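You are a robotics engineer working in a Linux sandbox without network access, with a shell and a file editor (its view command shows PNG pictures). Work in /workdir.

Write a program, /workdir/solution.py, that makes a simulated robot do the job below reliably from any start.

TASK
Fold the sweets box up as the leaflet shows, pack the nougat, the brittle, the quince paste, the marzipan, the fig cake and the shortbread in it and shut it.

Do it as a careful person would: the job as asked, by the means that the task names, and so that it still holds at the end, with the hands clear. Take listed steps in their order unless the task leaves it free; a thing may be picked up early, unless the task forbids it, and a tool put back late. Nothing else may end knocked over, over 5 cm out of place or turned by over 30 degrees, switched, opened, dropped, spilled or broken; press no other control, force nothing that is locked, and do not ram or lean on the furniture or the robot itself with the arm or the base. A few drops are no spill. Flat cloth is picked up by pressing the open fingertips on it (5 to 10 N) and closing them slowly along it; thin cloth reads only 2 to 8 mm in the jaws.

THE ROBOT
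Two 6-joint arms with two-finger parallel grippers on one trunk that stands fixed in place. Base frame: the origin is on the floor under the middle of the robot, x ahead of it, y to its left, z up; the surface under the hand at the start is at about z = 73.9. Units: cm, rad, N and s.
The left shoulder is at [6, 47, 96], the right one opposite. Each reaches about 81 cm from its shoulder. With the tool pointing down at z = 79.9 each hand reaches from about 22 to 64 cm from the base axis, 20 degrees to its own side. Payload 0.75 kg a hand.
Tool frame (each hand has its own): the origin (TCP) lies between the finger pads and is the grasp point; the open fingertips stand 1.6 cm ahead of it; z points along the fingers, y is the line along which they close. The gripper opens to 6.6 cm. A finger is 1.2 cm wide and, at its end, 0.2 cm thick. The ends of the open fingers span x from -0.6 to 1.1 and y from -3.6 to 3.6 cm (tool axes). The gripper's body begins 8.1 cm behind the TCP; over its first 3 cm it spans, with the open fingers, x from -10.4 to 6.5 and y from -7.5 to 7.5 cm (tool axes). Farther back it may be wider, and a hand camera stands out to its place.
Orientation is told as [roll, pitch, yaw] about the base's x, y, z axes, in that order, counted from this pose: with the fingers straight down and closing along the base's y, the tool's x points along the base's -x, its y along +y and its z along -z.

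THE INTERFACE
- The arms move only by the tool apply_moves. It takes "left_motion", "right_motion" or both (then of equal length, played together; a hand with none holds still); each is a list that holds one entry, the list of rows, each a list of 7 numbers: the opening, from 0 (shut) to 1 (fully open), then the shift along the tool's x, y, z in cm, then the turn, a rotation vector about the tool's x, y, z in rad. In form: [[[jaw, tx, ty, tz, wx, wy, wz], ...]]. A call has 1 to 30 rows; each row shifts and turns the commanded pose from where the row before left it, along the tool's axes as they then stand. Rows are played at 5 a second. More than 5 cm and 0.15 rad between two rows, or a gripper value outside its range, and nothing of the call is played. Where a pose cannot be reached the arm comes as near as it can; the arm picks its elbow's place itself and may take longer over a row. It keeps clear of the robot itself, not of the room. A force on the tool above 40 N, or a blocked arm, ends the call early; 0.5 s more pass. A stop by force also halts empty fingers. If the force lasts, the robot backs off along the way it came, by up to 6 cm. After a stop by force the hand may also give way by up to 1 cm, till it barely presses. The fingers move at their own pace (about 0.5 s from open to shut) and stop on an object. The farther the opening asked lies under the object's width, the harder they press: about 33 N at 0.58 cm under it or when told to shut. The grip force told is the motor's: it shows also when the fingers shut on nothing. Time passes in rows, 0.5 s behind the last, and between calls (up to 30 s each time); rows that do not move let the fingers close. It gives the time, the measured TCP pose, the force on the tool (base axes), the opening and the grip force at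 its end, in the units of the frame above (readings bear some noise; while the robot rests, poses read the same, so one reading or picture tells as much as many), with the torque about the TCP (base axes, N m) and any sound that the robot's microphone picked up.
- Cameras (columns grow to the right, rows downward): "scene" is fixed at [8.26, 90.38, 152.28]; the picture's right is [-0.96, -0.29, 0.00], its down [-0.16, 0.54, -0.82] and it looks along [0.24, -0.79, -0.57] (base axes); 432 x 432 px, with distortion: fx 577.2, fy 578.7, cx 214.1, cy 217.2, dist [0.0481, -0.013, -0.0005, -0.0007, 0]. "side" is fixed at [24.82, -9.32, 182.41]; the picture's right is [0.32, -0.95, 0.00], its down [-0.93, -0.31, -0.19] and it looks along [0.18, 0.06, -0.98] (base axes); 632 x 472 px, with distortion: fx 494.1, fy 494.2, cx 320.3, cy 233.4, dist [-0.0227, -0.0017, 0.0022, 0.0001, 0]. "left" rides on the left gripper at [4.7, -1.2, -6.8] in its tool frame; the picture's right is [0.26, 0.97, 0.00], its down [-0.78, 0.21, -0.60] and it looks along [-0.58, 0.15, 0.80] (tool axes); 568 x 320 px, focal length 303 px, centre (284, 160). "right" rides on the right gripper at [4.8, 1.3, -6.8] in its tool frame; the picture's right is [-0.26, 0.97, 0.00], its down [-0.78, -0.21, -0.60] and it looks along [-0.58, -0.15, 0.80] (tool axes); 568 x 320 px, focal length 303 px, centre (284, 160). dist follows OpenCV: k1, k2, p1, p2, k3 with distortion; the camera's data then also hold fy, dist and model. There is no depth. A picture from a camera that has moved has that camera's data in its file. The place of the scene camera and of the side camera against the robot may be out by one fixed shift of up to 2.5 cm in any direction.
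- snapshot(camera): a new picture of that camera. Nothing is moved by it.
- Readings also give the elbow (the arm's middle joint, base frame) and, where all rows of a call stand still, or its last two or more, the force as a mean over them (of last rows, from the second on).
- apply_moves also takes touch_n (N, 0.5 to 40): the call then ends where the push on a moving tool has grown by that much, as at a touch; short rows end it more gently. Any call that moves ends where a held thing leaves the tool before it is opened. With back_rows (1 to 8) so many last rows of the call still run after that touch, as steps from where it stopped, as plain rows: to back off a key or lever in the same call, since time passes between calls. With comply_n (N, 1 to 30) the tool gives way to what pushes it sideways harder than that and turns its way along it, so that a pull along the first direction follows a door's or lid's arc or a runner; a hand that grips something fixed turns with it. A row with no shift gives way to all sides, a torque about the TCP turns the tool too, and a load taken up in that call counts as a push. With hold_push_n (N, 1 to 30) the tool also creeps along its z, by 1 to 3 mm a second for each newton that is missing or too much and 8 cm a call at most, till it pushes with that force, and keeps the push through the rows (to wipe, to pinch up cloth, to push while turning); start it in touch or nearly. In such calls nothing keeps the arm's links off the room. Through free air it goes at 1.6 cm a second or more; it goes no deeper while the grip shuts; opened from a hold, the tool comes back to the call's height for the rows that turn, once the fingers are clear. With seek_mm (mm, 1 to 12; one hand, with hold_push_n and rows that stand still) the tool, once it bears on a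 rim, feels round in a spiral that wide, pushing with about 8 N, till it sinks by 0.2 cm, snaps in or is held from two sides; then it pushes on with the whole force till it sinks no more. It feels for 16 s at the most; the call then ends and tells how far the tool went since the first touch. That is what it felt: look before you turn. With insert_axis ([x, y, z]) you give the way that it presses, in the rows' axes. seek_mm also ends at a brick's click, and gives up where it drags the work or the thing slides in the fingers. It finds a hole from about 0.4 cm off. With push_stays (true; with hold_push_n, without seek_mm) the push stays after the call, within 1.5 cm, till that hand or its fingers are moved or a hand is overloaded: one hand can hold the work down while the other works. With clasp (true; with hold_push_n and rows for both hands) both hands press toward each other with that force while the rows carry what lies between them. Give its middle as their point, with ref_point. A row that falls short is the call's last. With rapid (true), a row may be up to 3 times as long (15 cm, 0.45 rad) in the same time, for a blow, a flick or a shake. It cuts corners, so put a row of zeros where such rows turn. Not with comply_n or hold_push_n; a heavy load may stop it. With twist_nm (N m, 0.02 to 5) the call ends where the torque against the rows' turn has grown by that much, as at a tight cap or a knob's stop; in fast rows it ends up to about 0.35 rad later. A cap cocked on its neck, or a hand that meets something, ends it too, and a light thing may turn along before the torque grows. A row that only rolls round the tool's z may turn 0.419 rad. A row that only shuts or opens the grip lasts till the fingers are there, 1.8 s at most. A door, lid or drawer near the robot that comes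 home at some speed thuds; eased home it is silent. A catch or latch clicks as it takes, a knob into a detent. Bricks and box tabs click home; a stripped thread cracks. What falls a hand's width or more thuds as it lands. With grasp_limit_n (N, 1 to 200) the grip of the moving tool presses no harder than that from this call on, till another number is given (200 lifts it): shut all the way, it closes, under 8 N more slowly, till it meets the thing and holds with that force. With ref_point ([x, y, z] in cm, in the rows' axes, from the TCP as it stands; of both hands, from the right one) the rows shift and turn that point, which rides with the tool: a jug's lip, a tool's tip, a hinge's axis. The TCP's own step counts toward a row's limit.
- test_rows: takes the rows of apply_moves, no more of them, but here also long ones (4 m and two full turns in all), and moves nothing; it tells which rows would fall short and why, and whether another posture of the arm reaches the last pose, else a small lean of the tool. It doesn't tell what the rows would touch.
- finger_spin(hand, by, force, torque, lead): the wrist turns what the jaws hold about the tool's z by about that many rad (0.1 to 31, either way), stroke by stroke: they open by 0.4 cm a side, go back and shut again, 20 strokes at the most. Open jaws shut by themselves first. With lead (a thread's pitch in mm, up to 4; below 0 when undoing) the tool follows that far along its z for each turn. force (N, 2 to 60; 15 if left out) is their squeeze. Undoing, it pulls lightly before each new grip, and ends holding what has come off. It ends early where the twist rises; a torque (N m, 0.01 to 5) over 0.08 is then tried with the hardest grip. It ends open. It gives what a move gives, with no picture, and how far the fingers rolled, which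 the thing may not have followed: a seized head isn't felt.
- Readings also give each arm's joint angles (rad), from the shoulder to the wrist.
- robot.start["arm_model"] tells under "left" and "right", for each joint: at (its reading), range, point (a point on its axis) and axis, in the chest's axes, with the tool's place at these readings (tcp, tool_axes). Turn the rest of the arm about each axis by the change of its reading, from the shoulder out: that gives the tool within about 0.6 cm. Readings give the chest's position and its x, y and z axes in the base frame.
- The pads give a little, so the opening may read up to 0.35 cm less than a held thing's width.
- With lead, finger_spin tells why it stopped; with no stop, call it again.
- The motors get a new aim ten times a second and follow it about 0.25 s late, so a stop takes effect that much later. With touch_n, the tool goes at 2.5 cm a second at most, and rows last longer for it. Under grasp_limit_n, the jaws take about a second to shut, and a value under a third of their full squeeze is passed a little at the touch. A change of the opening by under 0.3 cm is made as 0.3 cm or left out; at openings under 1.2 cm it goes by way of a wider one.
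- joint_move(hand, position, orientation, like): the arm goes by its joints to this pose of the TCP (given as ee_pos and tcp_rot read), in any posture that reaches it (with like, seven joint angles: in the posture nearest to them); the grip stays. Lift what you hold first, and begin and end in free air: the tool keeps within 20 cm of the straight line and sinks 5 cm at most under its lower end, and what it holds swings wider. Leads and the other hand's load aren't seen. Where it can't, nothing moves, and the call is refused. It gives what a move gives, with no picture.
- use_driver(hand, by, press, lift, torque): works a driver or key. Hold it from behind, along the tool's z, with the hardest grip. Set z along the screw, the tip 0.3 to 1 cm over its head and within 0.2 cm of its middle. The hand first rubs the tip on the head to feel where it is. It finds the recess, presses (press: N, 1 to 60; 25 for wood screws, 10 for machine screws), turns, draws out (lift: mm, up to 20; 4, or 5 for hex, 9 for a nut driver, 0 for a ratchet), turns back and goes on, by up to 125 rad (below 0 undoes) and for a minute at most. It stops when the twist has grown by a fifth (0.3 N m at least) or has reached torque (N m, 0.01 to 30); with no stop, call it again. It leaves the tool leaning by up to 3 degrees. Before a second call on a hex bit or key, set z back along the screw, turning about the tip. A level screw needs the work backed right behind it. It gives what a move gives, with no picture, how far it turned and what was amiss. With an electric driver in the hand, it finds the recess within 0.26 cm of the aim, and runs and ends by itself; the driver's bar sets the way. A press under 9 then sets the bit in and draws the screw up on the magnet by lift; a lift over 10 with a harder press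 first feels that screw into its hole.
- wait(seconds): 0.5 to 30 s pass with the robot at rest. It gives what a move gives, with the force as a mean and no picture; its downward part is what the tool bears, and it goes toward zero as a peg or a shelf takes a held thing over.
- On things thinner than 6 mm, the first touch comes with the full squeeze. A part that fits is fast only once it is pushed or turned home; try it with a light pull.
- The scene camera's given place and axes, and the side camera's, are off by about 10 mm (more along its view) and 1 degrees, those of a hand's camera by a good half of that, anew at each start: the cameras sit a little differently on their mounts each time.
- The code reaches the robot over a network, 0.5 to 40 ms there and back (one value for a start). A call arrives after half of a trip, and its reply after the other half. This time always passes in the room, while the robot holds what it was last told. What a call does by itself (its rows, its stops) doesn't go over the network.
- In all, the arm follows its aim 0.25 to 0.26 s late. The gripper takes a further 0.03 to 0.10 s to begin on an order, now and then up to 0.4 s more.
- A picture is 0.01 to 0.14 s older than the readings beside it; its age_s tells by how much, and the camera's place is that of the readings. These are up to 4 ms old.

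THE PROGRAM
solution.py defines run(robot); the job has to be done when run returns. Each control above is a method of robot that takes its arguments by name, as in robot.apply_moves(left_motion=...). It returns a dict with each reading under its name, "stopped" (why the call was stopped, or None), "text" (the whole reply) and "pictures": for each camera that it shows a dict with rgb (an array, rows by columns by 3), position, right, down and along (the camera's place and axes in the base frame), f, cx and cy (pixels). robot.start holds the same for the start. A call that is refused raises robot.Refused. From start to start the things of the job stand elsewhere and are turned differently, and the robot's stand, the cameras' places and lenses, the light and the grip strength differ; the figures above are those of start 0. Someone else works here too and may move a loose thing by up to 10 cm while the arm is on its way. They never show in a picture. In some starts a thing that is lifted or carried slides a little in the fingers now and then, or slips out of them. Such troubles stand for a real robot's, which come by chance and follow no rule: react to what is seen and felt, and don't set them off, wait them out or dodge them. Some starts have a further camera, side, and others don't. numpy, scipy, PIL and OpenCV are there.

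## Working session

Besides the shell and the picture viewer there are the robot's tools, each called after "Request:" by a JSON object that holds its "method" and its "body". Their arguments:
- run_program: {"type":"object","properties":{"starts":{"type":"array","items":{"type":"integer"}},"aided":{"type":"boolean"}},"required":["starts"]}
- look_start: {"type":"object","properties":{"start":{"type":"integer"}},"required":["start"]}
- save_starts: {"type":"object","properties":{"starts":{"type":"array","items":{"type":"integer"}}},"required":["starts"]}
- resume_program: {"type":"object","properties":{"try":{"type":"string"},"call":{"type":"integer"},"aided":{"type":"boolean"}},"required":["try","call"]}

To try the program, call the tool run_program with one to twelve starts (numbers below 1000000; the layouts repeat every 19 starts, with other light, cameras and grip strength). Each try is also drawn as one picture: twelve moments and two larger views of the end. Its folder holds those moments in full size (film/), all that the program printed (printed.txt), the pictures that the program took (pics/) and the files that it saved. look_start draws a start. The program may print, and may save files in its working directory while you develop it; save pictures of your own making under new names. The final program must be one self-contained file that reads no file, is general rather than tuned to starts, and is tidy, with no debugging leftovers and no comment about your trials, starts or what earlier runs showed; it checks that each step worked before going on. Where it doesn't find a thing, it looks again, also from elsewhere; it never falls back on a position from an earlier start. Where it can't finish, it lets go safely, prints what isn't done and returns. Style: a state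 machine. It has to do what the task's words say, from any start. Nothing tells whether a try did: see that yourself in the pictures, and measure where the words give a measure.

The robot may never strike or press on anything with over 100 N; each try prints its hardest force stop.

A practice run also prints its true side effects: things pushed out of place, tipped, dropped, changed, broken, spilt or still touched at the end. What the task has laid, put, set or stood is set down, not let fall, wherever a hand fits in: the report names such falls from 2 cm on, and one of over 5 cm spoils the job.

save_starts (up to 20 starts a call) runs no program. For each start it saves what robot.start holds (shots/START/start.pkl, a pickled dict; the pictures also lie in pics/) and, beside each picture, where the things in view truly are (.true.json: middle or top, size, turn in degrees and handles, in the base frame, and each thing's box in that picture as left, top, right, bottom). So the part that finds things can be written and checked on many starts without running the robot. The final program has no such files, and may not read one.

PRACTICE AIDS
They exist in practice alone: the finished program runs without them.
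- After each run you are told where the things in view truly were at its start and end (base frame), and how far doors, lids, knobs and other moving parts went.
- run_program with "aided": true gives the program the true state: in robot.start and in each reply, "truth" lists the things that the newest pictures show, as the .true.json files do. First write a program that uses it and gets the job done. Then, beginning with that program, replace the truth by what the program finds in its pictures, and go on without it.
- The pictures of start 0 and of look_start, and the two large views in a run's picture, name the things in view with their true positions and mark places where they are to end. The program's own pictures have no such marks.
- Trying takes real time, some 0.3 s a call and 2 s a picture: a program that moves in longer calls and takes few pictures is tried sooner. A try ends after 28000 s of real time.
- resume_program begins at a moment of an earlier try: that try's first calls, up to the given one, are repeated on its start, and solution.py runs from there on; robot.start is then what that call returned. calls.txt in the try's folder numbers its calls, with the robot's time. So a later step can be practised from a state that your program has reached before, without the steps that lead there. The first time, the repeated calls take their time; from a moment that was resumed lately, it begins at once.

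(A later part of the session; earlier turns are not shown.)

```bash
cd /workdir; cut -c1-150 runs/103_start5/dbg.txt | grep -v "trim\|hover" | sed 's/\[34.*t0 //' | tail -n +14
```

```text
334 513s roll_in.fork l[-5.2  9.9  0.4]e[-0.7  0.6 -1.7] F[ 3 -9  9] j2.6 g3.2 
335 514s roll_in.fork l[-5.2  9.8  0.4]e[-0.7  0.5 -0.7] F[-3  3 14] j2.45 g0.2 
336 515s roll_in.fork l[-5.2  9.6  0.6]e[-0.7 -0.2 -0.4] F[-3  3 -2] j1.68 g2.8 
337 517s seat_tabs.p r[ 3.7 -2.6  8.4]e[-0.3 -0.1 -0.2] F[ 1  0 -4] j0.0 g25.4 
338 520s seat_tabs.p r[ 8.1 11.1  7. ]e[-0.2  0.  -0.2] F[-4 -4  3] j0.0 g25.5 
341 524s press.p r[ 8.6 10.7  5.4]e[ 0.4 -0.4 -0.1] F[ 2  4 16] j0.0 g25.8 
   peek 343 left fw=90 wt=51 iw=119 ns=88 nfe=90 nbe=92 fs=88 ffe=90 fw:90.5 wt:51.3 iw:119.3
344 525s bear.p r[ 8.6 10.7  5.4]e[ 0.3 -0.4 -0.1] F[-1  0  1] j0.0 g25.2 stopped in row 2 (left hand): the held thing left the tool; the commanded po
!!! roll_in: apply_moves ended early: stopped in row 2 (left hand): the held thing left the tool; the commanded pose is now the measured one
345 527s let_go.release r[10.   7.5  8.4]e[ 0.3 -0.1  0.7] F[ 3  2 -4] j0.0 g26.4 
346 529s let_go.rise r[ 9.8  7.5 24.6]e[ 0.2 -0.2  0.6] F[ 2  1 -3] j0.0 g25.4 
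347 531s jump.swing r[ -1.3 -34.4  24.4] F[4 0 0] j0.0 g25.9 
348 532s let_go.release l[-4.9  9.8  5. ]e[-0.  -0.1  0.4] F[-1  0 -3] j6.6 g0.1 
349 534s let_go.rise l[-4.8  9.9 20.8]e[-0.  -0.   0.8] F[-5 11 -3] j6.6 g0.1 
350 536s jump.swing l[-1.8 49.4 20.3] F[ 4 -2  1] j6.6 g0.0 
=== ('roll_in',) call 350 sim 536 real 136 at 20:03:27 pics 2
351 538s picture.rise r[ -1.5 -34.5  24.3]e[-0.3 -0.   0.3] F[3 0 0] j6.6 g0.2 
352 540s jump.swing r[-10.   11.5  23.7] F[-1 -4 -1] j6.6 g0.1 
   fit 353 q0.72 n182 d1.7 x=34.1 y=-12.7 y=-1.1 fw=50.5 iw=70.8 | TRUE fw=51 wt=29 iw=73 ns=79 nfe=83 nbe=92 fs=79 ffe=80
355 542s jump.swing r[-2.1 -2.6 18.2] F[ 4  3 -1] j0.0 g25.4 
359 547s roll_in.hold_floor r[-2.1 -2.5  0.5]e[-0.1 -0.  -0. ] F[ 1  1 13] j0.0 g26.0 
360 548s roll_in.hold_floor r[-2.1 -2.5  0.5]e[-0.1 -0.  -0. ] F[ 1  2 17] j0.0 g25.9 
361 550s jump.swing l[-4.6 12.6 11.8] F[-2  4  1] j6.6 g0.0 
363 556s roll_in.fork l[-4.7  8.8  5. ]e[-0.2 -0.  -0.1] F[-2  2  7] j3.67 g1.5 
364 558s roll_in.fork l[-4.6  8.8  5. ]e[-0.1 -0.   0. ] F[-2  2 16] j3.7 g3.0 
365 559s roll_in.fork l[-4.7  9.9  2.9]e[-0.2  1.1 -2. ] F[-1  2  1] j3.7 g1.8 
366 560s roll_in.fork l[-5.1 10.1  1. ]e[-0.6  0.8 -1.7] F[0 1 4] j2.67 g2.0 
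367 561s roll_in.fork l[-5.2  9.9  0.3]e[-0.6  0.6 -0.7] F[-6 11 13] j2.55 g0.0 
368 562s roll_in.fork l[-5.2  9.7  0.5]e[-0.7 -0.2 -0.5] F[-2  3 -2] j1.7 g2.6 
369 564s seat_tabs.p r[ 3.7 -2.5  8.3]e[-0.3  0.  -0.2] F[ 1  0 -3] j0.0 g26.2 
370 568s seat_tabs.p r[ 7.9 11.1  6.7]e[-0.4 -0.  -0.4] F[-3 -2  3] j0.0 g25.8 
373 572s press.p r[ 8.  11.2  5.9]e[-0.3  0.1  0.5] F[-1  3 25] j0.0 g26.2 
   peek 374 scene fw=90 wt=52 iw=118 ns=88 nfe=90 nbe=92 fs=88 ffe=90 fw:90.0 wt:52.4 iw:118.1
375 574s seat_tabs.p l[-4.6 10.2  0.5]e[-0.1  0.4 -0.5] F[-4  9  5] j0.88 g13.1 
   peek 376 scene fw=90 wt=59 iw=121 ns=88 nfe=90 nbe=92 fs=88 ffe=90 fw:90.5 wt:58.6 iw:120.8
377 576s seat_tabs.p l[-4.6 10.2  0.5]e[-0.1  0.4 -0.5] F[-4  8  3] j0.85 g23.0 
   peek 378 scene fw=90 wt=59 iw=120 ns=88 nfe=90 nbe=92 fs=88 ffe=90 fw:90.5 wt:58.9 iw:120.5
379 577s bear.p r[ 7.6 11.   5.5]e[-0.6 -0.1  0. ] F[-2  3 32] j0.0 g25.6 
   peek 380 scene fw=90 wt=59 iw=120 ns=88 nfe=90 nbe=92 fs=88 ffe=90 fw:90.5 wt:59.0 iw:120.4
381 578s seat_tabs.p r[ 8.5 11.1  6.6]e[0.2 0.  0.1] F[ 5  5 -1] j0.0 g25.4 
   peek 382 scene fw=90 wt=59 iw=120 ns=88 nfe=90 nbe=92 fs=88 ffe=90 fw:90.5 wt:59.2 iw:120.2
383 580s seat_tabs.p l[-4.6 10.   0.5]e[-0.1  0.2 -0.5] F[-3  6  2] j1.77 g2.6 
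   peek 384 scene fw=90 wt=51 iw=118 ns=88 nfe=90 nbe=92 fs=88 ffe=90 fw:90.0 wt:50.6 iw:118.2
385 582s press.p r[ 8.1 11.1  5.9]e[-0.2  0.   0.5] F[-5 -1 27] j0.0 g26.0 
   peek 386 scene fw=90 wt=51 iw=118 ns=88 nfe=90 nbe=92 fs=87 ffe=90 fw:90.0 wt:50.6 iw:118.4
387 585s seat_tabs.p l[-4.5 10.3  0.5]e[-0.   0.5 -0.5] F[-2  4  2] j0.88 g13.0 
   peek 388 scene fw=90 wt=59 iw=121 ns=88 nfe=90 nbe=92 fs=88 ffe=90 fw:90.5 wt:58.8 iw:120.6
389 587s seat_tabs.p l[-4.5 10.3  0.5]e[-0.   0.5 -0.5] F[-4  9  2] j0.85 g22.5 
   peek 390 scene [35.0, -11.9] 0.0 t0 fw=90 wt=59 iw=120 ns=88 nfe=90 nbe=92 fs=88 ffe=90 fw:90.5 wt:59.0 iw:120.4
391 588s bear.p r[ 7.8 11.   5.4]e[-0.5 -0.1 -0. ] F[-2  5 30] j0.0 g25.5 
   peek 392 scene [35.0, -11.9] 0.0 t0 fw=90 wt=59 iw=120 ns=88 nfe=90 fs=88 ffe=90 fbe=90 fw:90.5 wt:59.1 iw:120.4
393 589s seat_tabs.p r[ 8.5 11.1  6.6]e[ 0.2 -0.   0.1] F[ 6  4 -2] j0.0 g25.9 
   peek 394 scene fw=90 wt=59 iw=120 ns=88 nfe=90 nbe=92 fs=88 ffe=90 fw:90.5 wt:59.3 iw:120.1
395 590s seat_tabs.p l[-4.6 10.1  0.5]e[-0.1  0.2 -0.5] F[-3  5  1] j1.8 g2.4 
   peek 396 scene fw=90 wt=51 iw=118 ns=88 nfe=90 nbe=92 fs=88 ffe=90 fw:89.9 wt:50.8 iw:117.8
397 592s press.p r[ 8.2 11.   5.9]e[-0.1 -0.   0.4] F[-4  2 26] j0.0 g25.8 
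   peek 398 scene [35.0, -11.8] 0.0 t0 fw=90 wt=51 iw=118 ns=88 nfe=90 nbe=92 fs=87 ffe=90 fw:90.0 wt:50.8 iw:118.0
399 593s bear.p r[ 7.9 11.   5.5]e[-0.4 -0.1  0.1] F[-2  2 30] j0.0 g25.8 
   peek 400 scene [35.0, -11.8] 0.0 t0 fw=90 wt=51 iw=118 ns=88 nfe=90 nbe=92 fs=87 ffe=90 fw:90.0 wt:50.8 iw:118.0
401 596s seat_tabs.p l[-4.5 10.3  0.5]e[-0.   0.5 -0.5] F[0 2 4] j0.88 g15.4 
   peek 402 scene [35.0, -11.8] 0.0 t0 fw=90 wt=59 iw=121 ns=88 nfe=90 fs=88 ffe=90 fbe=90 fw:90.5 wt:58.6 iw:120.7
403 598s seat_tabs.p l[-4.5 10.3  0.4]e[-0.   0.5 -0.6] F[-2  5  3] j0.85 g23.5 
   peek 404 scene [35.0, -11.9] 0.0 t0 fw=90 wt=59 iw=120 ns=88 nfe=90 fs=88 ffe=90 fbe=90 fw:90.5 wt:59.2 iw:120.2
405 600s seat_tabs.p r[ 8.6 11.   6.5]e[ 0.3 -0.1  0.1] F[ 6  4 -1] j0.0 g25.7 
   peek 406 scene [35.1, -11.9] 0.0 t0 fw=90 wt=59 iw=120 ns=88 nfe=90 nbe=92 fs=88 ffe=90 fw:90.5 wt:59.3 iw:120.1
407 601s seat_tabs.p l[-4.6 10.2  0.5]e[-0.1  0.4 -0.5] F[-1  4  1] j1.77 g2.4 
   peek 408 scene [35.0, -11.6] -1.0 t0 fw=90 wt=51 iw=118 ns=88 nfe=90 nbe=92 fs=88 ffe=90 fw:89.9 wt:51.1 iw:117.8
409 603s seat_tabs.p r[ 8.4  3.1 19.3]e[ 0.1  0.  -0.1] F[ 5  3 -2] j0.0 g25.4 
410 605s roll_in.release l[-4.5 10.1 12.2]e[-0.   0.3 -0.8] F[ 0  0 -2] j6.58 g0.1 
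411 607s _run_code.roll_in l[-4.8 25.9 14.8]e[ 0.   0.  -0.2] F[ 4 -5  0] j6.58 g0.1 
412 608s picture.rise r[ 8.3  3.1 22.7]e[ 0.   0.  -0.1] F[ 0  0 -3] j6.6 g0.0 
413 610s jump.swing r[-9.9 11.6 23.7] F[-3 -6 -1] j6.6 g0.1 
   fit 414 q0.62 n144 d1.7 x=34.8 y=-11.8 y=-1.1 fw=52.2 | TRUE [35.0, -11.7] -1.0 t0 fw=51 wt=31 iw=73 ns=79 nfe=83 nbe=92 fs=79 ffe=80
   fit 414 q0.57 n136 d1.7 x=34.8 y=-11.6 y=-1.2 fw=51.3 | TRUE [35.0, -11.7] -1.0 t0 fw=51 wt=31 iw=73 ns=79 nfe=83 nbe=92 fs=79 ffe=80
415 612s jump.swing r[-14.1   4.1  23.7] F[2 6 0] j6.6 g0.0 
   fit 416 q0.67 n168 d1.8 x=35.2 y=-12.2 y=-1.3 fw=33.4 | TRUE [35.0, -11.7] -1.0 t0 fw=51 wt=31 iw=73 bw=25 ns=79 nfe=83 nbe=92 ffe=80
!!! roll_in: the front has sprung open
417 614s jump.swing r[ -1.4 -35.8  24.4] F[4 0 1] j6.6 g0.0 
418 615s let_go.release l[-6.1 25.5 18.8]e[-0.1  0.2 -0.2] F[ 0  0 -4] j6.58 g0.0 
419 616s let_go.rise l[-6.1 25.5 19.8]e[-0.1  0.2 -0.2] F[ 0  0 -2] j6.58 g0.1 
420 617s jump.swing l[-4.2 48.1 20.3] F[ 4 -2  0] j6.58 g0.1 
=== ('roll_in',) call 420 sim 617 real 363 at 20:07:14 pics 23
=== end call 420 sim 617 real 363 at 20:07:14
```

```bash
cd /workdir; ls; wc -l src/*.py dev/final.py
```

```text
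__pycache__
dev
pics
runs
shots
solution.py
src
start0
view
   386 src/a_motion.py
   458 src/b_vision.py
   104 src/c_grips.py
   760 src/d_job.py
  1708 dev/final.py
  3416 total
```

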